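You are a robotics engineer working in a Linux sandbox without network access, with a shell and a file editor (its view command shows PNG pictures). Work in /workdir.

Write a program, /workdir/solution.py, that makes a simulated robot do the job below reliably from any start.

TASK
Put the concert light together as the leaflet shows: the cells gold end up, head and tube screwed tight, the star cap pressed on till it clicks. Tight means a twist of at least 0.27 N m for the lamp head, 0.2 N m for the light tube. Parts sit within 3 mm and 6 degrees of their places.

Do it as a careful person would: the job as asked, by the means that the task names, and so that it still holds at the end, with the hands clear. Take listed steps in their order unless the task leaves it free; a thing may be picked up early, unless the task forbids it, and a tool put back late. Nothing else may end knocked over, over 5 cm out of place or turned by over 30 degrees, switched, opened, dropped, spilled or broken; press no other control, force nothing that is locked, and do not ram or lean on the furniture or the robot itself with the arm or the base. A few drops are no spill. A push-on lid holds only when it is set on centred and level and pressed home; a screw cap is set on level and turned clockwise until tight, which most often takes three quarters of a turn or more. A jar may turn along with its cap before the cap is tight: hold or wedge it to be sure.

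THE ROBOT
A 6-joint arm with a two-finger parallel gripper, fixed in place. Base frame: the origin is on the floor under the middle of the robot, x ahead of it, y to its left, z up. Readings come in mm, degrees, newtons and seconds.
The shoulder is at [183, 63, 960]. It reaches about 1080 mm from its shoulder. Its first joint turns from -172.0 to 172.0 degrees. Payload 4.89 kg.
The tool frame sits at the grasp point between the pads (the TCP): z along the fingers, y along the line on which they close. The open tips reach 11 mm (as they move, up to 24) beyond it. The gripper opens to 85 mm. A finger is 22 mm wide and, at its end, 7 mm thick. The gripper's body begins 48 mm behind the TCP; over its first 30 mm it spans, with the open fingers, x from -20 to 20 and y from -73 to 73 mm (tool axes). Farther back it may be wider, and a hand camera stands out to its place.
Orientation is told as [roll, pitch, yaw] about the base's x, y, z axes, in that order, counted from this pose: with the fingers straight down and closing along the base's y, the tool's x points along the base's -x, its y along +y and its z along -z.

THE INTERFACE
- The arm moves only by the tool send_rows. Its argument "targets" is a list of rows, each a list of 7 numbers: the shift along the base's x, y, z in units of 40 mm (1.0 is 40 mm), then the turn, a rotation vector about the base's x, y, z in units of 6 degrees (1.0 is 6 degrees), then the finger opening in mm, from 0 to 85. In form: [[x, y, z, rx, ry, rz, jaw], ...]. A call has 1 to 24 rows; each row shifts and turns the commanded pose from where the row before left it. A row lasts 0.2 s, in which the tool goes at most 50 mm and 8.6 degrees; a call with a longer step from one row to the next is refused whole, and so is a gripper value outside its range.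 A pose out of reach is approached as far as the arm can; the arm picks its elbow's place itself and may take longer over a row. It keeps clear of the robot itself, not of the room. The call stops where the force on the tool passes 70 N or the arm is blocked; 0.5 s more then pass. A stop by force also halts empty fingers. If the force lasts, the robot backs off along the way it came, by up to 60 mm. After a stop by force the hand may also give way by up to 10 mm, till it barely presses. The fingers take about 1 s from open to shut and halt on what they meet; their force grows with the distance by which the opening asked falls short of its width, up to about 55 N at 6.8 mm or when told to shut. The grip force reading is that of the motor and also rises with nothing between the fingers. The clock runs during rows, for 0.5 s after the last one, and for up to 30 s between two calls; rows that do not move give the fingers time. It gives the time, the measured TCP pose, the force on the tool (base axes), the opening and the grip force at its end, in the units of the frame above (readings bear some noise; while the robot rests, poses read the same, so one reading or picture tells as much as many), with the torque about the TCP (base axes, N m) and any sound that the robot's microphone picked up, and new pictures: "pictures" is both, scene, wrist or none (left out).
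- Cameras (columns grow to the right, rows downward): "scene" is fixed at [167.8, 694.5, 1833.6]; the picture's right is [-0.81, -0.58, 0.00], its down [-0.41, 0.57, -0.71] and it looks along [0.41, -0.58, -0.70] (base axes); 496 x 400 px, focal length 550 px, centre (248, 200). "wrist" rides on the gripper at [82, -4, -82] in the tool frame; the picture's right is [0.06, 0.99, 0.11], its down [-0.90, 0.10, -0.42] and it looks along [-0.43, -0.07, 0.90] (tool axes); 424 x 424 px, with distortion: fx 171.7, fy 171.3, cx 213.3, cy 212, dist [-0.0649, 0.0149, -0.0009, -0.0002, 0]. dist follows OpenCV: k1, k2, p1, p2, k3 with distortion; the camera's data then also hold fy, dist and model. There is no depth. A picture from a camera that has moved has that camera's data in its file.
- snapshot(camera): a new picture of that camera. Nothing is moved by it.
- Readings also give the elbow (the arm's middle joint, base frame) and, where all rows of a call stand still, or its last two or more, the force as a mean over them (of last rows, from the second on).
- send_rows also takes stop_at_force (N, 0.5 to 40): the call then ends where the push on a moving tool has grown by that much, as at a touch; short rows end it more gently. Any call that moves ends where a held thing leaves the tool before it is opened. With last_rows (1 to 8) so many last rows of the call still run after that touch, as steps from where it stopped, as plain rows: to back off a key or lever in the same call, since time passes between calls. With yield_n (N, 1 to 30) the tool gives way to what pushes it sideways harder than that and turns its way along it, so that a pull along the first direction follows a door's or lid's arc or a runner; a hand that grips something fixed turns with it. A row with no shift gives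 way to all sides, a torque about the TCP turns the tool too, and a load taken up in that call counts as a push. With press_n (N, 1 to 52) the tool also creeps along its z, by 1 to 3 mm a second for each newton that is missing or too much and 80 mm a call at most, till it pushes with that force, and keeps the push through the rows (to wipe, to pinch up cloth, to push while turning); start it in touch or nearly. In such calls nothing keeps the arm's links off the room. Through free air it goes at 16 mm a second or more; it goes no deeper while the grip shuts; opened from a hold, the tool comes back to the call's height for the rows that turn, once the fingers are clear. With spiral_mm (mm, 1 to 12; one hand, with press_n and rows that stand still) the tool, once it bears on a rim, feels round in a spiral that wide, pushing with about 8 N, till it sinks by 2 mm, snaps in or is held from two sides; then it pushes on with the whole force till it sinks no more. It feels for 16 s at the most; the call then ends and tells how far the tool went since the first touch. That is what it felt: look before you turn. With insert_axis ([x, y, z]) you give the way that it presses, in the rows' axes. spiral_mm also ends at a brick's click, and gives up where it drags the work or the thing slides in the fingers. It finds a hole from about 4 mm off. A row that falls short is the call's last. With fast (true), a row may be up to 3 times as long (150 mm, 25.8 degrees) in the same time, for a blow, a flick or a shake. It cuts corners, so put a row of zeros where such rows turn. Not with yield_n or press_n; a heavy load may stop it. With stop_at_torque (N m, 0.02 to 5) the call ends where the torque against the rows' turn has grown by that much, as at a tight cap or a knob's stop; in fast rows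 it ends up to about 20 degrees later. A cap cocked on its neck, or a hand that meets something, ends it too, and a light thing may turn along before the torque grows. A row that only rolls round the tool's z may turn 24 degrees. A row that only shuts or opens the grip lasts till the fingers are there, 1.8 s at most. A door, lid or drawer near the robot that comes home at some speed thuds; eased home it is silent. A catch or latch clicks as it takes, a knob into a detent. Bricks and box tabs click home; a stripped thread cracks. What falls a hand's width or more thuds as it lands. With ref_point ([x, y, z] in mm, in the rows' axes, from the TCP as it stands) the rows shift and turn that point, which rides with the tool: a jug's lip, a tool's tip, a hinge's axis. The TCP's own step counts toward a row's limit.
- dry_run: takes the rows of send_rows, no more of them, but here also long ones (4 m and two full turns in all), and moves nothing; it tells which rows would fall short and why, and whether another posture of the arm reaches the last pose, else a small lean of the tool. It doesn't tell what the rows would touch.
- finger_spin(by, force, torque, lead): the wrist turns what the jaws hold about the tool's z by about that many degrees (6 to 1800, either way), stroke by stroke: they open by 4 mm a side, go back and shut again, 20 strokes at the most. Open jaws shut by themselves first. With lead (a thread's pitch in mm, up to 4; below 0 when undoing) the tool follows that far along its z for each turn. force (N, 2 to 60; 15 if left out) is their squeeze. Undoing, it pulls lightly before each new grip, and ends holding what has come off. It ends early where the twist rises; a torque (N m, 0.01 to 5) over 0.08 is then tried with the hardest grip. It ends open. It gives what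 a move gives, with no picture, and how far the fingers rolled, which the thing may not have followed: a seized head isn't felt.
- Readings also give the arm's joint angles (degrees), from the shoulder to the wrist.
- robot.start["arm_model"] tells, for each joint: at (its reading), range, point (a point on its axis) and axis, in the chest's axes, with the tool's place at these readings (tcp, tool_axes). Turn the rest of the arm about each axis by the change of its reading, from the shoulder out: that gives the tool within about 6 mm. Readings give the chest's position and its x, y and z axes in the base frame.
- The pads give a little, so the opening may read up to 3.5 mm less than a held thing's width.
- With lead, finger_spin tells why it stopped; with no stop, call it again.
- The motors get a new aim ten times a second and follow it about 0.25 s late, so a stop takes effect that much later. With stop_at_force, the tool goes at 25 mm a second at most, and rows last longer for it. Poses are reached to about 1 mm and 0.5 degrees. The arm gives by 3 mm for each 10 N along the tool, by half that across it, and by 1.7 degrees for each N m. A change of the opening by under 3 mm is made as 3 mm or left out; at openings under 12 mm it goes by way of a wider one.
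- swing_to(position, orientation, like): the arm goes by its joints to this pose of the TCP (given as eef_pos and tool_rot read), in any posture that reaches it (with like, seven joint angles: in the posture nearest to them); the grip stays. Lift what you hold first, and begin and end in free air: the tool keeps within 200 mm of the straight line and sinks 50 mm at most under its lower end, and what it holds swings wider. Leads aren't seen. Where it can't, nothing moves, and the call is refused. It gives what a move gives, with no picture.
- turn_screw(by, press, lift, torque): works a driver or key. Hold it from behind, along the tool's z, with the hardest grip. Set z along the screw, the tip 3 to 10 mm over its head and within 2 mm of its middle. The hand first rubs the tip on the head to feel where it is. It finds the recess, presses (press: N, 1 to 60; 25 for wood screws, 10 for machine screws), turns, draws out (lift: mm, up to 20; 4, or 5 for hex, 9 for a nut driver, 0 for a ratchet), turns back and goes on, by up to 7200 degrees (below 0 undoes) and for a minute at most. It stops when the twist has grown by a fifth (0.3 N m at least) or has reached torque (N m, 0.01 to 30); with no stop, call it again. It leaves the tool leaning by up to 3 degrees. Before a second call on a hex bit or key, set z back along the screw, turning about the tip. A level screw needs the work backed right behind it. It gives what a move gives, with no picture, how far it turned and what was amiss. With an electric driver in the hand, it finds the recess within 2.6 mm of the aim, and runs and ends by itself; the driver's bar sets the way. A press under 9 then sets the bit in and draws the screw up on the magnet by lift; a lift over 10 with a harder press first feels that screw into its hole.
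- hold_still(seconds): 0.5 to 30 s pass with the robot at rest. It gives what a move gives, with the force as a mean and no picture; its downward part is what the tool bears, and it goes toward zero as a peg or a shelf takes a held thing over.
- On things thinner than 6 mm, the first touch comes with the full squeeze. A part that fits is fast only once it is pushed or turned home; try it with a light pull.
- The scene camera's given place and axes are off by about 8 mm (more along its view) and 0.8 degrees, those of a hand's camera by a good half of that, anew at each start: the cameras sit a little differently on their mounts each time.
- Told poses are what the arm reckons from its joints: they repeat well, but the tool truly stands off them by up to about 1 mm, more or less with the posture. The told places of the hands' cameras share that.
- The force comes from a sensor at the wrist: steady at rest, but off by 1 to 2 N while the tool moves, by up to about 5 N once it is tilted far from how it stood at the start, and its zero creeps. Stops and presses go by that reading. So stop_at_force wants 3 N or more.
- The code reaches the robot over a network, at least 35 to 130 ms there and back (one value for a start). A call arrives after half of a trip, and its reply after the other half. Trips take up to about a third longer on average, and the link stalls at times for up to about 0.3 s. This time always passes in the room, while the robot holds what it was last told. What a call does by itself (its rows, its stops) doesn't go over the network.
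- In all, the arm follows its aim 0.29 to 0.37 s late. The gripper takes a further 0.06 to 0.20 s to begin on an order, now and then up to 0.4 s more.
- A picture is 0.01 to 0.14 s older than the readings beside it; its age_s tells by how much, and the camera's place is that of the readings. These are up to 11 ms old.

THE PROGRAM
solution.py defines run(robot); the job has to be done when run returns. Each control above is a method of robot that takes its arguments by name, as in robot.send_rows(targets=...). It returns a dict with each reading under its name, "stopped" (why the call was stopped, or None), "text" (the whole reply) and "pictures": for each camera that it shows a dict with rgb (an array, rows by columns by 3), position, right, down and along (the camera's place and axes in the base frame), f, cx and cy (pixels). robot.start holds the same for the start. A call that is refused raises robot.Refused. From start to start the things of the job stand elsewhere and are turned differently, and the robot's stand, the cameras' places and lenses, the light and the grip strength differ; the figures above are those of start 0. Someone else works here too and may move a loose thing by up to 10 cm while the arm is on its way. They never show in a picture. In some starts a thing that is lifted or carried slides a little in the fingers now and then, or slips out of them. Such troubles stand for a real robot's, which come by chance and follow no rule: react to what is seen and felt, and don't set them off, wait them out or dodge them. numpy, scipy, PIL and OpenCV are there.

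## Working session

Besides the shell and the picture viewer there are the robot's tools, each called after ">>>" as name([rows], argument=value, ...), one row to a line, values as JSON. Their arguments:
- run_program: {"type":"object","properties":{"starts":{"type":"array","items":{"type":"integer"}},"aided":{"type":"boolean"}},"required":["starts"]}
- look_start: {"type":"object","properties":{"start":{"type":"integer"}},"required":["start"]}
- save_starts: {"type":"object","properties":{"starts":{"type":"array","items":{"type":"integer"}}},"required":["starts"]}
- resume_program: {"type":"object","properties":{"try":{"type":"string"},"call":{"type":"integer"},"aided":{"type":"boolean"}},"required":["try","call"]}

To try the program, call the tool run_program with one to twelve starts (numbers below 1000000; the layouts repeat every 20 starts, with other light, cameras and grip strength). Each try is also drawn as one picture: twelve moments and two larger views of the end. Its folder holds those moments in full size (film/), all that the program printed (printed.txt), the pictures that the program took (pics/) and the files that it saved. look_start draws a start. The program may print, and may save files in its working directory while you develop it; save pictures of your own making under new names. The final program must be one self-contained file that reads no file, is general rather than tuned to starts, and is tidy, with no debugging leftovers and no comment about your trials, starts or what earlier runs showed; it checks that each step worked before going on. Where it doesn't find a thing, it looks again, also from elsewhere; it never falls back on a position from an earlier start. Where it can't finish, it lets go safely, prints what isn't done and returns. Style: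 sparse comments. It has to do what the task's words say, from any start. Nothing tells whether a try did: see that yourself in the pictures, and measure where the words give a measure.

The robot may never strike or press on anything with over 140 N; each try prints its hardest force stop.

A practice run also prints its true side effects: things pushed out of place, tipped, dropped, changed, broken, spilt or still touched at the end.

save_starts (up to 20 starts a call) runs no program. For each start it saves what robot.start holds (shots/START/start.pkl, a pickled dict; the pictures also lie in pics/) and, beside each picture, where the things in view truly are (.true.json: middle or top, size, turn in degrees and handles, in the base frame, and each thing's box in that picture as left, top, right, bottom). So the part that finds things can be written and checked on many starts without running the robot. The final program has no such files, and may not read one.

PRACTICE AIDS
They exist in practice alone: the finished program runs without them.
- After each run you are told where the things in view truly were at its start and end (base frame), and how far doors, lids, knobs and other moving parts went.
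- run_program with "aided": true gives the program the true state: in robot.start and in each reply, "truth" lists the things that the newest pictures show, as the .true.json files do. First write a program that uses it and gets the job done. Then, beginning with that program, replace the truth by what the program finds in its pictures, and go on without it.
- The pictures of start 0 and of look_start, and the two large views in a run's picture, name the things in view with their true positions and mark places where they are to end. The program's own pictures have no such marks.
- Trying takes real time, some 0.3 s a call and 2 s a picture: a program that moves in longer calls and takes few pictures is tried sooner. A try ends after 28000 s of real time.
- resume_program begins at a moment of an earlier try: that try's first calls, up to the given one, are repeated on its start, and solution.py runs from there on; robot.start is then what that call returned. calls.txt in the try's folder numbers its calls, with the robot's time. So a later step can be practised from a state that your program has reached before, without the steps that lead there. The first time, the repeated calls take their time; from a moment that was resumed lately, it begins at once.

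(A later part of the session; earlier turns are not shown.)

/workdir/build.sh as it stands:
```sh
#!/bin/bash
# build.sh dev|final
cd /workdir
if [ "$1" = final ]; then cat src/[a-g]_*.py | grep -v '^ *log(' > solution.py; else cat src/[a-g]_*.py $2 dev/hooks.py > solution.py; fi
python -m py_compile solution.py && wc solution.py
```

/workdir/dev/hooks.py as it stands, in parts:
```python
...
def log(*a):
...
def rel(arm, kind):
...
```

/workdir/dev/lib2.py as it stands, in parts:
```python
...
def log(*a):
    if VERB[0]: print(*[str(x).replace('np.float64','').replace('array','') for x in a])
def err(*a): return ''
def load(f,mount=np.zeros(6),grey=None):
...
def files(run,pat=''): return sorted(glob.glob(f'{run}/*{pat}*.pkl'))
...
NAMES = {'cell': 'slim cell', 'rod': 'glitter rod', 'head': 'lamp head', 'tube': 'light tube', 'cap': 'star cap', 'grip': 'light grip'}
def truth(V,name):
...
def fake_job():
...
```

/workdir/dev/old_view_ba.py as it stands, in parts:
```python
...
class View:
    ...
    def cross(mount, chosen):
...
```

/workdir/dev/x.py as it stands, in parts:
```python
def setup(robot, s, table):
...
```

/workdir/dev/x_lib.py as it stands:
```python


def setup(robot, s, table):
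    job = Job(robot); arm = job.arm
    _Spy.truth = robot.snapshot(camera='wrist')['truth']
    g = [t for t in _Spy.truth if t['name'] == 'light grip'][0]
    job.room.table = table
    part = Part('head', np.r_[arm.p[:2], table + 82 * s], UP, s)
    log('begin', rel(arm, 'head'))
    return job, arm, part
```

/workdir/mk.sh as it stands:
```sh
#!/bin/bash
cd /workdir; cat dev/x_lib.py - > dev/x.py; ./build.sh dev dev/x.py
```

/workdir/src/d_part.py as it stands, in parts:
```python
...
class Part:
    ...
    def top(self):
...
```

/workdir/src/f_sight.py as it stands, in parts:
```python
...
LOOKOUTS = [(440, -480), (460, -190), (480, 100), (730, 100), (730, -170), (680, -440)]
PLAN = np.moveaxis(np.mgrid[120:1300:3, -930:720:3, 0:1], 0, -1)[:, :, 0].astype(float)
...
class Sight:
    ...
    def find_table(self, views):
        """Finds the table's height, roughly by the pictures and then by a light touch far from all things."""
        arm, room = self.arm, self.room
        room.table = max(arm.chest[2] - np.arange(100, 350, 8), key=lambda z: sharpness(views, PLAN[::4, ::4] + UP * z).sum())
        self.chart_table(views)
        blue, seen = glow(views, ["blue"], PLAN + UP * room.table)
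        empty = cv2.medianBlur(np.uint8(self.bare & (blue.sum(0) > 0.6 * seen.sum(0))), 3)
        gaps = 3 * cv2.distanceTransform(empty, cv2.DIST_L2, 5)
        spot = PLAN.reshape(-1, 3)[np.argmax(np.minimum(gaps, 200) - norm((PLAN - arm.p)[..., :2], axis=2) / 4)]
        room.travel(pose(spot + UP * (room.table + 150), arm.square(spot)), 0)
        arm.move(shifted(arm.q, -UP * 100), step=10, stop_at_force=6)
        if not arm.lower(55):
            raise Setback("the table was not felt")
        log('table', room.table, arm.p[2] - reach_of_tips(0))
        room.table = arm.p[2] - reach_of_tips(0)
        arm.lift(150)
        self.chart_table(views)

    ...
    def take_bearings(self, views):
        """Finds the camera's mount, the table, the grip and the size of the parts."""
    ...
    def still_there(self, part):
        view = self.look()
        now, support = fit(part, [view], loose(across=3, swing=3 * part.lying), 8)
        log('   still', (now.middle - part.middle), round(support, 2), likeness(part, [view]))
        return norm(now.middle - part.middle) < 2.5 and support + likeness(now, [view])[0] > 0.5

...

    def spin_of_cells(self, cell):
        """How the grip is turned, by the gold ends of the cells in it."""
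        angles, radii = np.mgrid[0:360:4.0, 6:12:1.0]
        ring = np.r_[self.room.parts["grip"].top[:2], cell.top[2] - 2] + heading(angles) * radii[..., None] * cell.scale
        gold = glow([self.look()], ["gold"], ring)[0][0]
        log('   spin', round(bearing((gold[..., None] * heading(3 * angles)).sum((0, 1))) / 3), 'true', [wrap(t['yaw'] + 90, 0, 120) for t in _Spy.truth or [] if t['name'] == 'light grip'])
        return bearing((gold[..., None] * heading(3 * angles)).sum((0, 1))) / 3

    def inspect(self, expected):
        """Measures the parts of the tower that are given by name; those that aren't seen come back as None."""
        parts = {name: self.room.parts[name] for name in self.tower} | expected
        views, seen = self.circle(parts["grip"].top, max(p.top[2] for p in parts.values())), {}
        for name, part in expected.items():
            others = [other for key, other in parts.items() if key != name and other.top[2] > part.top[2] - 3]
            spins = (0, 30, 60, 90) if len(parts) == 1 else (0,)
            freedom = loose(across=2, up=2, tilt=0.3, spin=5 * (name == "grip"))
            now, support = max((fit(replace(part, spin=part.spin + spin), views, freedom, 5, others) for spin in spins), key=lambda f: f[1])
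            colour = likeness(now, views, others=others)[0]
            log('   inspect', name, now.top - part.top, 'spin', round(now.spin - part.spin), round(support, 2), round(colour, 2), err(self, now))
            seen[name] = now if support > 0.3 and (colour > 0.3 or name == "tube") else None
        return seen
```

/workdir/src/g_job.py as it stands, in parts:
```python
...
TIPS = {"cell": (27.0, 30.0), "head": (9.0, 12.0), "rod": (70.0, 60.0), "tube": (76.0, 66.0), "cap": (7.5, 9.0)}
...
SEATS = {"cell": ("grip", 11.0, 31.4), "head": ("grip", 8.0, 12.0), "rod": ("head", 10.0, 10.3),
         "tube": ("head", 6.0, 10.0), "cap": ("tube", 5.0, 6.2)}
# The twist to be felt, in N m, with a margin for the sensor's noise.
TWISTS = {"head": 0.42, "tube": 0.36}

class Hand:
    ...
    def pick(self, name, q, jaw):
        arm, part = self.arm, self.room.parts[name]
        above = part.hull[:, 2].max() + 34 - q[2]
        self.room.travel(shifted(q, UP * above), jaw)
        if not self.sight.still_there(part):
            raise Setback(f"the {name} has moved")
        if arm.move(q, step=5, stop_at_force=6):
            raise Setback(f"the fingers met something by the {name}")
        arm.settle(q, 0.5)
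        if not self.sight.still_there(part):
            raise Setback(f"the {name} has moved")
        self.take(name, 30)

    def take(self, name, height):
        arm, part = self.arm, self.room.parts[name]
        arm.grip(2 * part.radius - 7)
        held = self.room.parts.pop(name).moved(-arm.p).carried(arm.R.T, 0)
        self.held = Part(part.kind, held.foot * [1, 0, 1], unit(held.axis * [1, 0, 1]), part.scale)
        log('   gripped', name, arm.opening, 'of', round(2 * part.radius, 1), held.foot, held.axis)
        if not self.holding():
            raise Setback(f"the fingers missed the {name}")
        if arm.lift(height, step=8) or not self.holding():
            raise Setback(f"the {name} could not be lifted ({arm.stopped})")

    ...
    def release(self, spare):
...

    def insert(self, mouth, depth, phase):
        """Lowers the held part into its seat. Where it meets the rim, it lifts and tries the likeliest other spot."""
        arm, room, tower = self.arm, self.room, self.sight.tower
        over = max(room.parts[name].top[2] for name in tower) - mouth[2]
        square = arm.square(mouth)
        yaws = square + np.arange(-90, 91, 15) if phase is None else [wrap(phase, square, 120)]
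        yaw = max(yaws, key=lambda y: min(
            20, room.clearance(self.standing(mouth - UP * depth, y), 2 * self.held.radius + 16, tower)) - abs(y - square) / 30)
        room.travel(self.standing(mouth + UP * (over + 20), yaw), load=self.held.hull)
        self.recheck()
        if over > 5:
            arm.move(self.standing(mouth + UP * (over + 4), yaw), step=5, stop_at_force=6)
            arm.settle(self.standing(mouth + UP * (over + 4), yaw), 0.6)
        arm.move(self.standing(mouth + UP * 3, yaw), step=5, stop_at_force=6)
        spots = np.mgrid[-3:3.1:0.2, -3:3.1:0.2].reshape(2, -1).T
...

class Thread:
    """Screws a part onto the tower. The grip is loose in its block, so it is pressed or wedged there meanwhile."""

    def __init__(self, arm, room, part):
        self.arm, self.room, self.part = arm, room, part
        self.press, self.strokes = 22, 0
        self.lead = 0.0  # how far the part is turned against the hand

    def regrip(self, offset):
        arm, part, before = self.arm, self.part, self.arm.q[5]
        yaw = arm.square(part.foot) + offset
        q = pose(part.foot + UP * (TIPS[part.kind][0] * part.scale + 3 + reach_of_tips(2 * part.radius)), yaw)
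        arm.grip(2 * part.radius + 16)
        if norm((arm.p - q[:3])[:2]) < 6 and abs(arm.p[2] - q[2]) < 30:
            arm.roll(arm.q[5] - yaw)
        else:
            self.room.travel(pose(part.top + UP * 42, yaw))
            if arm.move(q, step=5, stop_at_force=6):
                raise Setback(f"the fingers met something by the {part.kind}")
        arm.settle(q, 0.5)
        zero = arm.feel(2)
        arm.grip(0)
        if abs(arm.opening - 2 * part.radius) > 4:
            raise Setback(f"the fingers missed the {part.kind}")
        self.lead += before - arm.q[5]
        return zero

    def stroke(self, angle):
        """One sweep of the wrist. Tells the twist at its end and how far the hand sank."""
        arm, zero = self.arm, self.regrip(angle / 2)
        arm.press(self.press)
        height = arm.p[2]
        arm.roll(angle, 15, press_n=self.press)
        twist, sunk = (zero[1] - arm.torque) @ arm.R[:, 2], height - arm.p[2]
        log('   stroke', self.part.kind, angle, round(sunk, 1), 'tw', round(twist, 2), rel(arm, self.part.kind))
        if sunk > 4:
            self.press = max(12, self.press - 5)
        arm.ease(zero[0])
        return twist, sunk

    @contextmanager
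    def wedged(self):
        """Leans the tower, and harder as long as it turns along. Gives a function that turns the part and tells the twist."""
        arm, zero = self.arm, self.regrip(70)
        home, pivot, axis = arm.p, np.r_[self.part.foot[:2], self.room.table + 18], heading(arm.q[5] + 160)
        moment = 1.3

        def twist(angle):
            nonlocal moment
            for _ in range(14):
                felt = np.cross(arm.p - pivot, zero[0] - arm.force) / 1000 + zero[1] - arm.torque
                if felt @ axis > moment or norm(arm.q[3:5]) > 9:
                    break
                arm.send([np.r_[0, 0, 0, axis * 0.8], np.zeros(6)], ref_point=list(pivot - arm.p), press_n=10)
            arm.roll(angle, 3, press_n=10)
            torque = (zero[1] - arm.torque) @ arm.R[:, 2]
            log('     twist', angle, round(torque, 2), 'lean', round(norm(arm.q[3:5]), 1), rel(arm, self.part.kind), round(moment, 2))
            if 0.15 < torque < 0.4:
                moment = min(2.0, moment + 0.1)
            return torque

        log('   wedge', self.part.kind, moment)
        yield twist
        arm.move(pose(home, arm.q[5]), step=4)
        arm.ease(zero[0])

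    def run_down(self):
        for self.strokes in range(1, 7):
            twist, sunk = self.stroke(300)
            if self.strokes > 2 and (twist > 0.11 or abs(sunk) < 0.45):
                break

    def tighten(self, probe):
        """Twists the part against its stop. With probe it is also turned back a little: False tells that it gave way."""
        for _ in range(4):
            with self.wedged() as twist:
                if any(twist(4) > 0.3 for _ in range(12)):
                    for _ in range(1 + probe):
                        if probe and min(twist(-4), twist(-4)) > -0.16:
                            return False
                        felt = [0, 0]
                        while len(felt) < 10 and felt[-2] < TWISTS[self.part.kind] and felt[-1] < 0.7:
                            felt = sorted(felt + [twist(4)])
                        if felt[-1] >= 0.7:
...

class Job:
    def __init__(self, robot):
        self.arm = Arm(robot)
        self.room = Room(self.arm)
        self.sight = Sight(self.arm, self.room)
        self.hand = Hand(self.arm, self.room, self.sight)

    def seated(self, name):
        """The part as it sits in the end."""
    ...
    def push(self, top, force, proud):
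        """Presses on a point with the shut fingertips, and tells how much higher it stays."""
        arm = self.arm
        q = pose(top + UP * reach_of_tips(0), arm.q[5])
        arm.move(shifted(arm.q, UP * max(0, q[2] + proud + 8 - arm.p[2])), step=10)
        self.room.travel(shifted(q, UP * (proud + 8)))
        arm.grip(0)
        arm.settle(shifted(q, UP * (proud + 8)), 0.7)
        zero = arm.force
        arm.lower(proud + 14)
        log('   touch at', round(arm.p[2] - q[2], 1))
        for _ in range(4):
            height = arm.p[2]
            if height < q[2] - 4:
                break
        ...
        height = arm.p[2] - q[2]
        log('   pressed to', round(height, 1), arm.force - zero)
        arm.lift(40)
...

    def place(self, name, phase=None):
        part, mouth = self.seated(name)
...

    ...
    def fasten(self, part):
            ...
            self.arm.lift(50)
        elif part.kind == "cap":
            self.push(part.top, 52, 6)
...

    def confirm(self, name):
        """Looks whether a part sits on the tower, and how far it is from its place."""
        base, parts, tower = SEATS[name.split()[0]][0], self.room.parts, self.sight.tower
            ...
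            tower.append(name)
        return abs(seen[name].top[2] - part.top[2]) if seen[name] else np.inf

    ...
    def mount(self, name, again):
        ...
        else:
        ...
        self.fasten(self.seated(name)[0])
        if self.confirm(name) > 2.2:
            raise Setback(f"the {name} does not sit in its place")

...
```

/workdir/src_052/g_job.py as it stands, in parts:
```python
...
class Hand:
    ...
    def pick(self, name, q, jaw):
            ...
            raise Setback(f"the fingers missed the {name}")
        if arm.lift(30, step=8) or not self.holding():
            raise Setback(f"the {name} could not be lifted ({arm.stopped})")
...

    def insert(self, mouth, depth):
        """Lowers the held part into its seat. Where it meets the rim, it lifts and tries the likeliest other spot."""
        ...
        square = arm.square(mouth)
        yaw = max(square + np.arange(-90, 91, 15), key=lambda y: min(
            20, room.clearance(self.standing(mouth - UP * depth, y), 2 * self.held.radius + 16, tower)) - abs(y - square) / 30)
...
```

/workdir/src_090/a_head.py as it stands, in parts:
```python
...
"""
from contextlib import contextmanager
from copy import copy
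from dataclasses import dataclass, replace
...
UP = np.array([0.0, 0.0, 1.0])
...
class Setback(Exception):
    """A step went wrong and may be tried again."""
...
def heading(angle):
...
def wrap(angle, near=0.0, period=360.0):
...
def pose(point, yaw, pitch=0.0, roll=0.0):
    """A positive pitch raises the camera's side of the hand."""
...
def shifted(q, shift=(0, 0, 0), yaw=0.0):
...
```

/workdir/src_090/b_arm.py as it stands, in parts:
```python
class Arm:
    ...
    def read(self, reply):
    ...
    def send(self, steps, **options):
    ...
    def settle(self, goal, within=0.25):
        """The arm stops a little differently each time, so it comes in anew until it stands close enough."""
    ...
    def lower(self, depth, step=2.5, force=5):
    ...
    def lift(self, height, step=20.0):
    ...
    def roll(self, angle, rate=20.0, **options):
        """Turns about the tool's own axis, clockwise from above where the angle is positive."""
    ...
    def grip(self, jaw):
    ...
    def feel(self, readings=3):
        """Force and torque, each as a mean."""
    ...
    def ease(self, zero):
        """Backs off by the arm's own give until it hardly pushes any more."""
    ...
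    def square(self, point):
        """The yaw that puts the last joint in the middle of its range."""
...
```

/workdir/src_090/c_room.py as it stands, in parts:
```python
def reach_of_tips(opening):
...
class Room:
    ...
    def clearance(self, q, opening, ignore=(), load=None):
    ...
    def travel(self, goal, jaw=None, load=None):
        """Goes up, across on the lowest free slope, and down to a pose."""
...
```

```bash
cd /workdir && for s in 0 19 2 4 6 8 9; do echo "== $s"; grep "twist" runs/091_start$s/log.txt | awk '{ if ($3==-12) {printf "%d:%d ", ($8+360)%120, $4*100; n++; if(n%4==0) printf "| "} else if ($3==4) {last=sprintf("[%d:%d] ",($8+360)%120,$4*100); p=1} else if (p) {printf "%s", last; p=0} } END {print ""}'; done; for s in 1 14; do echo "== $s"; grep "twist" runs/090_start$s/log.txt | awk '{ if ($3==-12) {printf "%d:%d ", ($8+360)%120, $4*100; n++; if(n%4==0) printf "| "} else if ($3==4) {last=sprintf("[%d:%d] ",($8+360)%120,$4*100); p=1} else if (p) {printf "%s", last; p=0} } END {print ""}'; done
```

```text
== 0
[1:37] 16:-17 26:-19 38:-3 51:-2 | [35:34] 50:-12 61:-11 73:-2 85:-3 | [66:43] [66:59] 79:-16 90:-8 102:-4 114:-5 | [69:32] [69:56] 83:-13 94:-1 107:-3 119:-4 | [89:42] 105:-11 115:-23 8:-4 20:-5 | [18:30] 36:-13 45:-6 55:-1 66:-4 | [24:40] 39:-15 49:-21 61:-6 74:-8 | [112:37] 8:-21 18:-26 29:-9 42:-6 | [34:36] 49:-22 59:-21 71:-2 84:-3 | [73:32] 88:-18 99:-27 109:-22 2:-2 | [113:34] 10:-25 20:-25 31:-22 43:-3 | [19:37] 35:-21 44:-28 53:-31 64:-10 | [1:36] 16:-18 26:-28 37:-20 49:-6 | 
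== 19
[1:31] 17:-11 27:-22 39:-3 54:-4 | [51:36] 71:-10 82:-2 95:-3 107:-2 | [34:32] 50:-12 60:-22 71:-2 84:-2 | [62:56] 80:-7 92:0 104:-3 116:-2 | [103:30] 0:-14 10:-20 22:-4 35:-6 | [7:31] 22:-12 32:-20 44:-3 60:-4 | [16:31] 31:-11 41:-22 51:-15 65:-3 | [36:37] 51:-10 59:-19 70:-20 83:-4 | [73:33] 89:-10 97:-30 108:-19 119:-3 | [95:31] 109:-12 119:-20 10:-16 23:-3 | [98:32] 112:-16 0:-18 8:-22 21:-3 | [31:31] 45:-9 55:-22 64:-25 75:-4 | [27:31] 43:-12 52:-20 63:-15 76:-2 | 
== 2
[75:31] 91:-8 100:-16 111:-2 4:-4 | [119:33] 13:-16 22:-19 30:-20 42:-2 | [72:32] 84:-14 95:-5 107:-4 119:-5 | [101:39] 114:-11 119:-20 3:-13 4:-10 | [8:31] 23:-13 32:-16 39:-14 41:-17 | [87:33] 101:-5 110:-13 118:-26 6:-20 | [95:34] 109:-13 115:-17 1:-21 10:-12 | [13:39] 28:-14 36:-13 45:-19 56:-3 | [29:34] 43:-10 52:-15 54:-8 56:-14 | [30:32] 45:-4 55:-21 64:-23 76:-2 | [60:35] 70:-18 81:-11 95:-3 106:-2 | [29:37] 44:-9 52:-23 61:-19 73:-7 | [12:32] 26:-9 32:-10 35:-18 43:-14 | [69:35] [69:20] 79:-13 91:-10 103:-1 115:-5 | [113:32] 7:-12 15:-24 22:-17 31:-10 | [69:30] 81:-17 93:-10 105:-5 118:-3 | [107:31] 2:-18 7:-6 12:-24 19:-13 | [84:31] 100:-11 108:-26 109:-13 119:-16 | [71:33] 83:-17 95:-5 107:-4 118:-4 | [21:30] 34:-17 43:-20 54:-22 63:-10 | [63:35] 71:-19 84:-9 95:-1 108:-1 | [113:37] 9:-11 13:-16 15:-15 21:-17 | [99:35] 111:-31 117:-19 1:-25 3:-21 | [1:41] 15:-11 23:-33 33:-21 43:-14 | [9:35] 25:-9 32:-19 33:-13 44:-4 | [8:32] 23:-14 33:-22 41:-24 51:-15 | [54:34] 64:-12 72:-15 83:-3 95:-2 | [62:31] 69:-13 80:-10 92:0 104:-2 | [12:31] 26:-17 32:-18 33:-12 39:-18 | 
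== 4
[32:30] 48:-17 57:-30 67:-20 79:-7 | [65:31] 
== 6
[0:34] 16:-12 28:-5 41:-5 53:-6 | [17:34] 32:-9 41:-18 51:-15 64:-5 | [42:32] 57:-13 67:-27 77:-19 91:-5 | [76:82] [77:62] 
== 8
[67:30] 82:-16 90:-22 100:-19 113:-2 | [92:37] 107:-25 117:-31 7:-23 20:-4 | [110:33] 6:-23 16:-24 26:-23 39:-5 | [1:33] 16:-23 26:-24 37:-19 49:-3 | [11:34] 26:-16 35:-31 45:-24 53:-13 | [73:32] 87:-9 100:-5 111:-4 4:-1 | [50:33] 66:-12 75:-28 83:-27 94:-15 | [77:35] 90:-8 100:-14 112:-1 3:-2 | [94:31] 111:-10 2:-4 14:-4 26:-4 | [29:43] 45:-13 56:-14 68:-2 81:-3 | [22:33] 38:-5 47:-21 58:-21 70:-2 | [21:36] 36:-17 45:-31 53:-26 59:-16 | [60:33] 74:-8 87:-2 100:-3 111:-3 | 
== 9
[22:40] 39:-12 50:-19 61:-5 74:-5 | [76:32] [76:54] 
== 1
[17:34] 34:-25 43:-39 54:-31 66:-6 | [42:33] 58:-17 68:-32 79:-25 91:-6 | [71:33] 90:-18 101:-28 112:-13 6:-5 | [89:30] 107:-11 116:-13 5:-10 16:-6 | [106:43] 3:-14 13:-25 24:-30 37:-5 | [12:31] 28:-10 37:-19 49:-6 61:-6 | [22:33] 39:-17 49:-28 59:-36 71:-15 | [56:44] [56:56] 
== 14
[27:31] 43:-10 53:-17 65:-5 79:-5 | [37:30] 54:-15 64:-24 75:-22 90:-7 | [69:31] 
```

```bash
cd /workdir && ./mk.sh <<'E'
def run(robot):
    job, arm, part = setup(robot, 1.03, 741.1)
    t = Thread(arm, job.room, part)
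    for _ in range(3): t.stroke(300)
    t.stroke(120)
    with t.wedged() as twist:
        for _ in range(30):
            r = int(rel(arm, 'head').split()[1])
            if r <= -68: break
            twist(min(10, max(2, (r + 68) * 0.7)))
    arm.grip(60); log('released', rel(arm, 'head'))
    with t.wedged() as twist:
        for _ in range(6): twist(-6)
    t.stroke(-100)
    arm.grip(60); arm.lift(60); log('end', rel(arm, 'head'))
E
```

```text
 1331  8099 66580 solution.py
```

>>> resume_program(try="091_start4", call=269, aided=true)

```text
start 4: the program ran to its end; ended at 569 s after 134 calls; force stops 0; side effects: wr head was turned back after it was tightened; picture: runs/094_start4/film.png
truly, at the start (base frame, mm): slim cell middle [601.0, 157.0, 768.0], turned -63.0 degrees; slim cell middle [592.0, 116.0, 768.0], turned 158.0 degrees; slim cell middle [584.0, 76.0, 768.0], turned -148.0 degrees; glitter rod middle [575.0, 33.0, 794.0], turned -150.0 degrees; lamp head middle [499.0, -201.0, 764.0], turned -130.0 degrees; light tube middle [372.0, -464.0, 758.0], turned 155.0 degrees; star cap middle [420.0, -197.0, 750.0], turned -168.0 degrees; light grip middle [578.0, -162.0, 791.0], turned -100.0 degrees
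truly, at the end (base frame, mm): glitter rod middle [575.0, 33.0, 794.0], turned -150.0 degrees; lamp head middle [579.0, -162.0, 849.0], turned -44.0 degrees; light tube middle [450.0, -479.0, 797.0], turned 27.0 degrees; star cap middle [420.0, -197.0, 750.0], turned -168.0 degrees; light grip middle [579.0, -162.0, 791.0], turned -108.0 degrees; cell holder middle [588.0, 96.0, 752.0], turned -102.0 degrees; leaflet middle [887.0, -157.0, 879.0], turned -109.0 degrees
```

```bash
cd /workdir; cat runs/094*/log.txt
```

```text
[2] begin rel -83 low -99
[11]    stroke head 300 1.2 tw 0.02 rel -21 low -101
[22]    stroke head 300 1.2 tw 0.04 rel 40 low -102
[33]    stroke head 300 1.1 tw 0.04 rel 102 low -104
[44]    stroke head 120 0.4 tw 0.02 rel -17 low -105
[52]    wedge head 1.3
[63]      twist 10 0.05 lean 5.5 rel -25 low -107 1.3
[66]      twist 10 0.02 lean 5.5 rel -35 low -107 1.3
[69]      twist 10 0.04 lean 5.4 rel -45 low -107 1.3
[72]      twist 10 0.11 lean 5.3 rel -55 low -107 1.3
[75]      twist 9.1 0.17 lean 5.3 rel -63 low -108 1.3
[78]      twist 3.5 0.01 lean 6.2 rel -66 low -109 1.4
[83]      twist 2 0.04 lean 7.3 rel -68 low -109 1.4
[89] released rel -69 low -109
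[95]    wedge head 1.3
[107]      twist -6 -0.19 lean 6.8 rel -64 low -109 1.3
[109]      twist -6 -0.11 lean 7.2 rel -58 low -109 1.3
[111]      twist -6 -0.05 lean 7.4 rel -52 low -109 1.3
[113]      twist -6 -0.03 lean 7.6 rel -46 low -109 1.3
[115]      twist -6 -0.02 lean 7.9 rel -40 low -109 1.3
[117]      twist -6 -0.04 lean 8.0 rel -34 low -109 1.3
[129]    stroke head -100 -0.4 tw -0.06 rel 64 low -108
[134] end rel 64 low -108
[134] cpu 1
```

```bash
cd /workdir && awk -F'[][]' '$2>5672 && $2<5900' runs/091_start2/log.txt | cut -c1-100; awk '$1>5735 && $1<5800' runs/091_start2/moves.txt | cut -d' ' -f1,4-30 | cut -c1-130 | awk 'NR%2==0'; grep stroke runs/091_start2/log.txt | head -8
```

```text
[5682]    stroke head 300 2.7 tw 0.03 rel 74 low 130
[5695]    stroke head 300 2.0 tw 0.03 rel 135 low 130
[5705]    stroke head 300 3.1 tw 0.04 rel -158 low 129
[5715]    stroke head 300 1.5 tw 0.04 rel -97 low 128
[5726]    stroke head 300 0.9 tw 0.12 rel 137 low -44
[5734]    wedge head 1.3
[5746]      twist 4 -0.03 lean 8.0 rel 139 low -49 1.3
[5749]      twist 4 0.02 lean 8.9 rel 137 low -50 1.3
[5751]      twist 4 0.08 lean 9.0 rel 135 low -51 1.3
[5753]      twist 4 0.06 lean 9.1 rel 134 low -51 1.3
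[5755]      twist 4 0.13 lean 9.1 rel 132 low -52 1.3
[5757]      twist 4 0.23 lean 9.0 rel 130 low -53 1.3
[5759]      twist 4 0.29 lean 8.7 rel 128 low -54 1.4
[5762]      twist 4 0.3 lean 9.7 rel 127 low -54 1.5
[5764]      twist 4 0.39 lean 9.7 rel 125 low -55 1.6
[5766]      twist 4 0.47 lean 9.5 rel 124 low -56 1.7
[5768]      twist 4 0.41 lean 9.6 rel 123 low -57 1.7
[5770]      twist 4 0.4 lean 9.8 rel 123 low -59 1.7
[5772]      twist 4 0.28 lean 9.8 rel 122 low -61 1.8
[5774]      twist 4 0.24 lean 9.8 rel 122 low -64 1.9
[5776]      twist 4 0.22 lean 9.9 rel 121 low -67 2.0
[5778]      twist 4 0.23 lean 9.5 rel 122 low -69 2.0
[5780]      twist 4 0.24 lean 9.6 rel 121 low -70 2.0
[5799]    stroke head 300 2.5 tw 0.08 rel 122 low 1
[5807]    wedge head 1.3
[5820]      twist 4 0.07 lean 9.2 rel 121 low 2 1.3
[5822]      twist 4 0.12 lean 9.1 rel 122 low 1 1.3
[5824]      twist 4 0.22 lean 8.9 rel 118 low 1 1.3
[5827]      twist 4 0.3 lean 9.5 rel 117 low 0 1.4
[5829]      twist 4 0.32 lean 9.6 rel 116 low -1 1.5
[5831]      twist 4 0.41 lean 9.6 rel 114 low -2 1.6
[5833]      twist 4 0.4 lean 9.6 rel 114 low -3 1.6
[5835]      twist 4 0.34 lean 9.7 rel 113 low -4 1.7
[5837]      twist 4 0.33 lean 9.7 rel 113 low -6 1.8
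[5839]      twist 4 0.25 lean 9.7 rel 113 low -8 1.9
[5841]      twist 4 0.25 lean 9.9 rel 112 low -11 2.0
[5843]      twist 4 0.27 lean 9.7 rel 112 low -13 2.0
[5845]      twist 4 0.24 lean 9.7 rel 112 low -15 2.0
[5858]    stroke head 300 1.0 tw 0.1 rel 112 low 44
[5865]    wedge head 1.3
[5877]      twist 4 0.02 lean 8.3 rel 113 low 43 1.3
[5880]      twist 4 0.1 lean 8.8 rel 112 low 41 1.3
[5882]      twist 4 0.14 lean 8.6 rel 112 low 39 1.3
[5884]      twist 4 0.23 lean 8.9 rel 110 low 38 1.3
[5887]      twist 4 0.36 lean 9.7 rel 109 low 37 1.4
[5889]      twist 4 0.42 lean 9.5 rel 108 low 35 1.5
[5891]      twist 4 0.42 lean 9.8 rel 106 low 35 1.5
[5893]      twist 4 0.35 lean 9.7 rel 107 low 33 1.5
[5895]      twist 4 0.35 lean 9.8 rel 106 low 32 1.6
[5897]      twist 4 0.3 lean 9.5 rel 106 low 31 1.7
[5899]      twist 4 0.21 lean 9.5 rel 106 low 29 1.8
5737 [558.9, -264.6, 848.7] [-2.1, 1.0, 28.0] F [-0.7, -2.5, 10.9] T [-0.01, -0.01, 0.03] o 35.8 
5739 [558.4, -263.0, 848.9] [-3.6, 1.5, 27.5] F [0.7, -1.4, 9.6] T [0.09, 0.03, 0.02] o 35.8 
5741 [557.4, -261.1, 848.6] [-5.3, 1.9, 27.3] F [-0.8, -5.9, 9.1] T [0.11, 0.0, -0.01] o 36.5 
5743 [557.5, -259.5, 848.6] [-6.6, 2.6, 27.5] F [-0.4, -8.3, 11.4] T [0.13, 0.06, 0.0] o 36.5 
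5745 [556.4, -259.0, 848.4] [-7.6, 2.5, 23.6] F [-2.8, -9.9, 11.6] T [0.19, 0.09, 0.0] o 36.5 
5748 [556.7, -258.2, 848.4] [-8.6, 2.4, 19.6] F [-3.1, -12.9, 11.0] T [0.09, 0.14, 0.04] o 36.5 
5752 [556.8, -257.9, 848.4] [-9.0, 1.0, 12.0] F [-2.7, -11.4, 11.1] T [0.03, 0.01, 0.1] o 36.5 
5756 [556.3, -257.9, 848.5] [-9.0, -0.2, 3.9] F [-3.1, -12.8, 10.8] T [0.09, 0.23, 0.24] o 36.5 
5760 [556.2, -257.6, 848.1] [-9.3, -0.9, 0.0] F [-1.9, -15.4, 10.3] T [0.35, 0.23, 0.22] o 36.5 
5763 [557.2, -258.0, 848.1] [-9.4, -2.4, -7.3] F [-0.9, -14.7, 12.0] T [0.21, 0.1, 0.42] o 36.5 
5767 [557.1, -258.5, 847.6] [-8.8, -3.9, -15.4] F [0.2, -16.9, 10.2] T [0.26, -0.02, 0.46] o 36.8 
5771 [557.1, -259.1, 847.1] [-8.2, -5.3, -23.4] F [-0.4, -17.0, 14.2] T [0.21, -0.08, 0.34] o 36.8 
5775 [557.3, -259.2, 846.8] [-7.5, -6.5, -31.7] F [-1.7, -18.5, 12.2] T [0.15, -0.15, 0.29] o 36.8 
5779 [556.6, -259.1, 846.1] [-6.3, -7.2, -39.5] F [-2.8, -14.7, 11.9] T [0.11, -0.12, 0.31] o 36.8 
5782 [557.7, -264.5, 845.0] [-0.8, -0.2, -40.3] F [-1.2, -4.9, 1.8] T [-0.56, 0.07, 0.06] o 36.5 
5784 [557.4, -264.7, 845.0] [-0.7, -0.2, -40.3] F [0.3, 0.8, 0.0] T [-0.1, -0.01, 0.05] o 53.1 
5786 [558.6, -269.2, 849.1] [-0.2, -0.1, 108.0] F [0.2, 0.6, 0.2] T [-0.08, -0.04, 0.04] o 53.1 
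5788 [559.6, -268.8, 849.2] [0.0, -0.1, 108.1] F [0.9, 0.9, 0.7] T [-0.11, 0.06, 0.05] o 53.1 
5790 [559.8, -268.8, 848.9] [-0.1, 0.0, 108.0] F [-0.4, 0.6, 0.0] T [-0.07, -0.12, 0.04] o 53.1 
5792 [559.8, -268.8, 848.9] [-0.1, 0.0, 108.0] F [0.4, 0.0, 0.0] T [0.01, 0.0, 0.05] o 53.1 
5794 [559.7, -268.8, 849.5] [-0.1, 0.0, 107.8] F [0.2, 0.9, 0.1] T [-0.11, -0.03, 0.04] o 53.1 
5796 [559.0, -269.1, 849.6] [-0.2, 0.0, 107.8] F [0.5, 1.0, 0.1] T [-0.08, -0.05, 0.05] o 36.5 
5798 [560.0, -268.7, 846.4] [0.7, -0.1, 168.2] F [-0.3, 0.5, 14.7] T [0.04, -0.04, 0.12] o 35.5 
[304]    stroke head 300 2.2 tw 0.03 rel 130 low -97
[315]    stroke head 300 1.6 tw 0.02 rel -168 low -99
[327]    stroke head 300 2.5 tw 0.03 rel -107 low -100
[338]    stroke head 300 2.5 tw 0.02 rel -46 low -101
[350]    stroke head 300 1.5 tw 0.14 rel -154 low 68
[434]    stroke head -300 0.2 tw -0.05 rel -177 low 60
[445]    stroke head -300 -0.1 tw -0.04 rel 121 low 62
[455]    stroke head -300 -0.3 tw -0.06 rel 58 low 65
```

```bash
cd /workdir && cp -r src src_091 && python - <<'E'
p='src/g_job.py'; s=open(p).read()
old=s[s.index("class Thread:"):s.index("class Job:")]
new='''class Thread:
    """Screws a part onto the tower. The grip is loose in its block, so it is pressed or wedged there meanwhile."""

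    def __init__(self, arm, room, part):
        self.arm, self.room, self.part = arm, room, part
        self.press = 22

    def regrip(self, offset):
        arm, part = self.arm, self.part
        yaw = arm.square(part.foot) + offset
        q = pose(part.foot + UP * (TIPS[part.kind][0] * part.scale + 3 + reach_of_tips(2 * part.radius)), yaw)
        arm.grip(2 * part.radius + 16)
        if norm((arm.p - q[:3])[:2]) < 6 and abs(arm.p[2] - q[2]) < 30:
            arm.roll(arm.q[5] - yaw)
        else:
            self.room.travel(pose(part.top + UP * 42, yaw))
            if arm.move(q, step=5, stop_at_force=6):
                raise Setback(f"the fingers met something by the {part.kind}")
        arm.settle(q, 0.5)
        zero = arm.feel(2)
        arm.grip(0)
        if abs(arm.opening - 2 * part.radius) > 4:
            raise Setback(f"the fingers missed the {part.kind}")
        return zero

    def stroke(self):
        """One sweep of the wrist. Tells whether the part ran down freely all through it."""
        arm, zero = self.arm, self.regrip(150)
        arm.press(self.press)
        height = arm.p[2]
        arm.roll(300, 15, press_n=self.press)
        twist, sunk = (zero[1] - arm.torque) @ arm.R[:, 2], height - arm.p[2]
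        log('   stroke', self.part.kind, 300, round(sunk, 1), 'tw', round(twist, 2), rel(arm, self.part.kind))
        if sunk > 4:
            self.press = max(12, self.press - 5)
        arm.ease(zero[0])
        return twist < 0.11 and abs(sunk) > 0.45

    def wrench(self, aim):
        """Leans the tower, harder as long as it turns along, and twists the part step by step. Tells the twist reached."""
        arm, zero = self.arm, self.regrip(70)
        home, pivot, axis = arm.p, np.r_[self.part.foot[:2], self.room.table + 18], heading(arm.q[5] + 150)
        moment, twists = 1.3, [0.0, 0.0]
        log('   wedge', self.part.kind, self.press)
        while len(twists) < 17 and twists[-2] < aim and twists[-1] < 1.4 * aim:
            press = self.press if arm.p[2] > home[2] - 5 else 8
            for _ in range(14):
                felt = np.cross(arm.p - pivot, zero[0] - arm.force) / 1000 + zero[1] - arm.torque
                if felt @ axis > moment or norm(arm.q[3:5]) > 10:
                    break
                arm.send([np.r_[0, 0, 0, axis * 0.8], np.zeros(6)], ref_point=list(pivot - arm.p), press_n=press)
            arm.roll(5, 2.5, press_n=press)
            twist = (zero[1] - arm.torque) @ arm.R[:, 2]
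            log('     twist', 5, round(twist, 2), 'lean', round(norm(arm.q[3:5]), 1), rel(arm, self.part.kind), round(moment, 2), round(arm.p[2] - home[2], 1))
            moment = min(2.0, moment + 0.1 * (0.15 < twist < 0.8 * aim))
            twists = sorted([*twists, twist])
        arm.move(pose(home, arm.q[5]), step=4)
        arm.ease(zero[0])
        return max(twists[-2], twists[-1] / 1.4)

    def screw(self):
        (least, aim), reached = TWISTS[self.part.kind], 0.0
        for count in range(6):
            if not self.stroke() and count > 1:
                break
        for count in range(5):
            reached = max(reached, self.wrench(aim))
            if reached >= (aim if count < 2 else least):
                self.arm.grip(2 * self.part.radius + 20)
                return self.arm.lift(50)
            if reached < least:
                self.stroke()
        raise Setback(f"the {self.part.kind} did not come tight")


'''
s=s.replace(old,new)
s=s.replace('''# The twist to be felt, in N m, with a margin for the sensor's noise.
TWISTS = {"head": 0.42, "tube": 0.36}''','''# The twist to be felt, in N m: at least, with a margin for the sensor's noise, and if the grip holds still for it.
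TWISTS = {"head": (0.36, 0.55), "tube": (0.29, 0.42)}''')
old=s[s.index("    def place(self"):s.index("        elif part.kind == \"cap\":")]
new='''    def place(self, name):
        part, mouth = self.seated(name)
        self.hand.insert(mouth, SEATS[part.kind][1] * part.scale)
        self.hand.release(6 if part.kind == "cell" else 16)
        self.sight.tower.append(name)
        self.room.parts[name] = part
        log('   placed', name, rel(self.arm, name) if name in TWISTS else '')

    def fasten(self, part):
        if part.kind in TWISTS:
            Thread(self.arm, self.room, part).screw()
'''
s=s.replace(old,new)
s=s.replace("def insert(self, mouth, depth, phase):","def insert(self, mouth, depth):")
s=s.replace('''        yaws = square + np.arange(-90, 91, 15) if phase is None else [wrap(phase, square, 120)]
        yaw = max(yaws, key''','''        yaw = max(square + np.arange(-90, 91, 15), key''')
s=s.replace('''        self.take(name, 30)

    def take(self, name, height):
        arm, part = self.arm, self.room.parts[name]
''','').replace("arm.lift(height, step=8)","arm.lift(30, step=8)")
s=s.replace('''"""Looks whether a part sits on the tower, and how far it is from its place."""''','''"""Looks whether a part is on the tower, and tells whether it is down in its place."""''')
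s=s.replace("return abs(seen[name].top[2] - part.top[2]) if seen[name] else np.inf","return bool(seen[name]) and -5 < seen[name].top[2] - part.top[2] < 2.5")
s=s.replace("if self.confirm(name) > 2.2:","if not self.confirm(name):")
s=s.replace("        zero = arm.force\n        arm.lower(proud","        arm.lower(proud").replace("round(height, 1), arm.force - zero)","round(height, 1), arm.force)")
open(p,'w').write(s)
p='src/a_head.py'; s=open(p).read(); s=s.replace("from contextlib import contextmanager\n",""); open(p,'w').write(s)
p='src/f_sight.py'; s=open(p).read()
s=s.replace(s[s.index("    def spin_of_cells"):s.index("    def inspect")],"")
s=s.replace("return norm(now.middle - part.middle) < 2.5 and","return norm(now.middle - part.middle) < 5 and")
s=s.replace('''        spot = PLAN.reshape(-1, 3)[np.argmax(np.minimum(gaps, 200) - norm((PLAN - arm.p)[..., :2], axis=2) / 4)]
''','''        detours = cKDTree(LOOKOUTS).query(PLAN[..., :2])[0]
        spot = PLAN.reshape(-1, 3)[np.argmax(np.minimum(gaps, 200) - detours / 4 - np.maximum(detours, 130))]
''')
open(p,'w').write(s)
E
cat > /tmp/a.py <<'E'
exec(open('/workdir/dev/lib2.py').read())
from multiprocessing import Pool
class Stop(Exception): pass
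def one(r):
    V=[load(f) for f in files(r)[:6]]; J=fake_job(); S=J.sight; room=J.room; arm=J.arm
    arm.q=pose([680,-440,1130],0); arm.p=arm.q[:3]
    out=[]
    def move(q,**k):
        if k.get('stop_at_force'):
            q=shifted(q,-UP*30)
            d=min(norm((t['centre']-q[:3])[:2]) for k in NAMES for t in truth(V,k))
            out.extend([q[:3],round(room.clearance(q,0)),'nearest',round(d)]); raise Stop
        arm.q=q; arm.p=q[:3]
    arm.move=move
    try: S.take_bearings(V)
    except Stop: pass
    except Setback as e: out.append(e)
    return r[-8:],*out
with Pool(2) as P:
    for l in P.imap(one,sorted(glob.glob('/workdir/runs/04[23]_*'))): print(*l)
E
OMP_NUM_THREADS=1 python /tmp/a.py; grep -h "still" runs/091_start6/log.txt runs/091_start9/log.txt | cut -c1-70 | awk 'NR>10' | head -40; sed 's/np.float64//g; s/array//g' runs/091_start8/log.txt | sed -n 12,40p | cut -c1-200
```

```text
2_start0 [ 777.  -414.   752.1] 60 nearest 258
_start10 [ 693.  -471.   760.1] 60 nearest 247
_start11 [ 810.  -420.   768.1] 60 nearest 202
_start13 [ 783.  -519.   776.1] 60 nearest 175
_start14 [ 642.  -507.   760.1] 60 nearest 207
2_start3 [744.  159.  752.1] 60 nearest 233
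2_start5 [ 753.  -495.   760.1] 60 nearest 227
2_start6 [720.  168.  760.1] 60 nearest 238
2_start8 [711.  186.  768.1] 60 nearest 240
2_start9 [ 804.  -465.   768.1] 60 nearest 199
3_start1 [777.  141.  768.1] 60 nearest 242
_start12 [570.  192.  768.1] 60 nearest 235
_start15 [768.  117.  768.1] 60 nearest 229
_start16 [ 783.  -519.   752.1] 60 nearest 222
_start17 [ 726.  -423.   768.1] 60 nearest 259
_start18 [ 681.  -513.   760.1] 60 nearest 219
_start19 [ 699.  -522.   776.1] 60 nearest 226
3_start2 [735.  186.  768.1] 60 nearest 212
3_start4 [ 624.  -513.   768.1] 60 nearest 257
3_start7 [717.   42.  768.1] 60 nearest 377
[967]    still [-4.7   2.13  0.  ] 0.55 [0.9]
[990]    still [-4.98  2.4   0.  ] 0.53 [0.9]
[1013]    still [-5.17  2.33  0.  ] 0.53 [0.89]
[1036]    still [-4.91  2.09  0.  ] 0.54 [0.89]
[1059]    still [-4.6  2.3  0. ] 0.55 [0.89]
[106]    still [-0.72  0.25  0.  ] 0.36 [0.69]
[112]    still [-0.38  0.44  0.  ] 0.33 [0.68]
[152]    still [ 0.05 -0.04  0.  ] 0.58 [0.65]
[157]    still [-0.22  0.52  0.  ] 0.55 [0.64]
[201]    still [0.33 0.18 0.  ] 0.37 [0.7]
[204]    still [0.05 0.32 0.  ] 0.47 [0.66]
[250]    still [ 0.2  -0.34  0.  ] 0.48 [0.73]
[253]    still [0.37 0.25 0.  ] 0.48 [0.73]
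[299]    still [-0.05 -0.07  0.  ] 0.53 [0.6]
[302]    still [0.31 0.12 0.  ] 0.48 [0.8]
[652]    still [-1.83 -0.01  0.  ] 0.44 [0.77]
[655]    still [ 2.88 -0.54  0.  ] 0.43 [0.75]
[678]    still [ 0.02 -0.09  0.  ] 0.41 [0.77]
[685]    still [ 3.23 -0.77  0.  ] 0.42 [0.76]
[708]    still [-0.76  0.01  0.  ] 0.42 [0.76]
[711]    still [-1.36  0.04  0.  ] 0.48 [0.76]
[759]    still [-0.18 -0.09  0.  ] 0.6 [0.7]
[762]    still [-0.38  0.15  0.  ] 0.55 [0.68]
[890]    still [0.12 0.07 0.  ] 0.64 [0.8]
[893]    still [0.07 0.18 0.  ] 0.66 [0.8]
[45] found tube err [ 0.4 -0.4  1.6] tilt 90
[45] rearrange tube [ 663.21 -392.41  765.97    6.65  -44.51 -171.5 ] 52.673725377132556 -45 [ 593.63 -383.07  820.06  -33.13  -30.45  -47.41]
[50]    still [-0.62 -0.11  0.  ] 0.55 [0.8]
[53]    still [0.85 0.13 0.  ] 0.57 [0.79]
[54]    gripped tube 33.1 of 32.7 [50.25  0.61 63.52] [-0.71  0.   -0.71]
[57] SETBACK the arm was stopped on its way (stopped in row 14: the held thing left the tool; the commanded pose is now the measured one)
[86]    spot ['rod'] [((1.44), ([609.5, -39.7, 789.7]), ([0., 0., 1.])), ((0.39), ([611.4, -42.8, 767.3]), ([-0.23, -0.97,  0.  ]))]
[86]    spot ['cell 1', 'cell 2', 'cell 3'] [((1.26), ([546.2,  11.1, 765.6]), ([0., 0., 1.])), ((1.22), ([576.6, -13.6, 765.2]), ([0., 0., 1.])), ((1.19), ([515.6,  36. , 765.5]), ([0., 0., 1.]))]
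[86]    spot ['head'] [((1.32), ([ 720.9, -170.3,  760.8]), ([0., 0., 1.])), ((1.01), ([ 720.6, -170.1,  755. ]), ([ 0.,  0., -1.]))]
[86]    spot ['tube'] [((1.11), ([ 716.5, -486.1,  753.3]), ([-0.7 , -0.71,  0.  ])), ((0.51), ([660.5, 442.3, 792.5]), ([0., 0., 1.]))]
[86]    spot ['cap'] [((1.4), ([ 521.6, -202.4,  746.9]), ([0., 0., 1.])), ((1.07), ([ 521.6, -202.5,  752.6]), ([ 0.,  0., -1.]))]
[100]    spot ['tube'] [((1.29), ([ 715.1, -484.6,  756.5]), ([-0.69, -0.72,  0.  ])), ((0.5), ([ 747.8, -440.6,  755.4]), ([-0.57, -0.82,  0.  ]))]
[100] found tube err [ 1.1 -0.6  1.5] tilt 90
[100] rearrange tube [ 696.17 -504.44  765.87   32.58  -31.05 -133.62] 52.673725377132556 -45 [ 564.09 -412.67  820.06  -35.04  -28.23  -51.14]
[106]    still [0.3  0.24 0.  ] 0.5 [0.79]
[109]    still [0.15 0.35 0.  ] 0.58 [0.77]
[110]    gripped tube 33.1 of 32.7 [50.2   0.09 63.19] [-0.71 -0.   -0.7 ]
[116]    set down 0.7419080866704917 [ 0.5 -0.2  1.2] stopped in row 11: the force on the tool changed by as much as was asked; the commanded pose now lies on the row's line, as far along as the tool 
[127]    spot ['tube'] [((1.2), ([ 570.7, -420.7,  793.5]), ([0., 0., 1.])), ((0.58), ([ 570.5, -430.6,  791.7]), ([0., 0., 1.]))]
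[127] found tube err [ 0.7 -0.7  0.5] tilt 0
[136]    inspect grip [-1.38 -0.02  0.88] spin 124 0.61 0.82 err [ 1.4 -0.   0.6] tilt 0
[136] DONE prepare tube
[146]    spot ['cell 1'] [((1.33), ([546.1,  11.4, 765.8]), ([0., 0., 1.]))]
[146] found cell 1 err [ 0.1 -0.6  0.8] tilt 0
[150]    still [0.   0.05 0.  ] 0.49 [0.72]
[156]    still [-0.75 -0.05  0.  ] 0.59 [0.71]
[157]    gripped cell 1 10.3 of 9.8 [ 0.68  0.1  49.59] [-0. -0. -1.]
[162]    in hand cell [ 0.01  0.03 -0.62] 1.01 err [ 0.8 -0.6  0.5] tilt 0
[165]    in hand cell [-0.02 -0.03 -0.78] 1.08 err [ 0.2 -0.5  0.3] tilt 0
```

```bash
cd /workdir && python - <<'E'
p='src/f_sight.py'; s=open(p).read()
s=s.replace("return norm(now.middle - part.middle) < 5 and","return norm((now.middle - part.middle) @ view.R / [9, 3.5, 9]) < 1 and")
s=s.replace("log('   still', (now.middle - part.middle),","log('   still', (now.middle - part.middle) @ view.R,")
open(p,'w').write(s)
E
grep -n "9, 3.5" src/f_sight.py; ./build.sh dev
```

```text
219:        return norm((now.middle - part.middle) @ view.R / [9, 3.5, 9]) < 1 and support + likeness(now, [view])[0] > 0.5
 1243  7707 62942 solution.py
```

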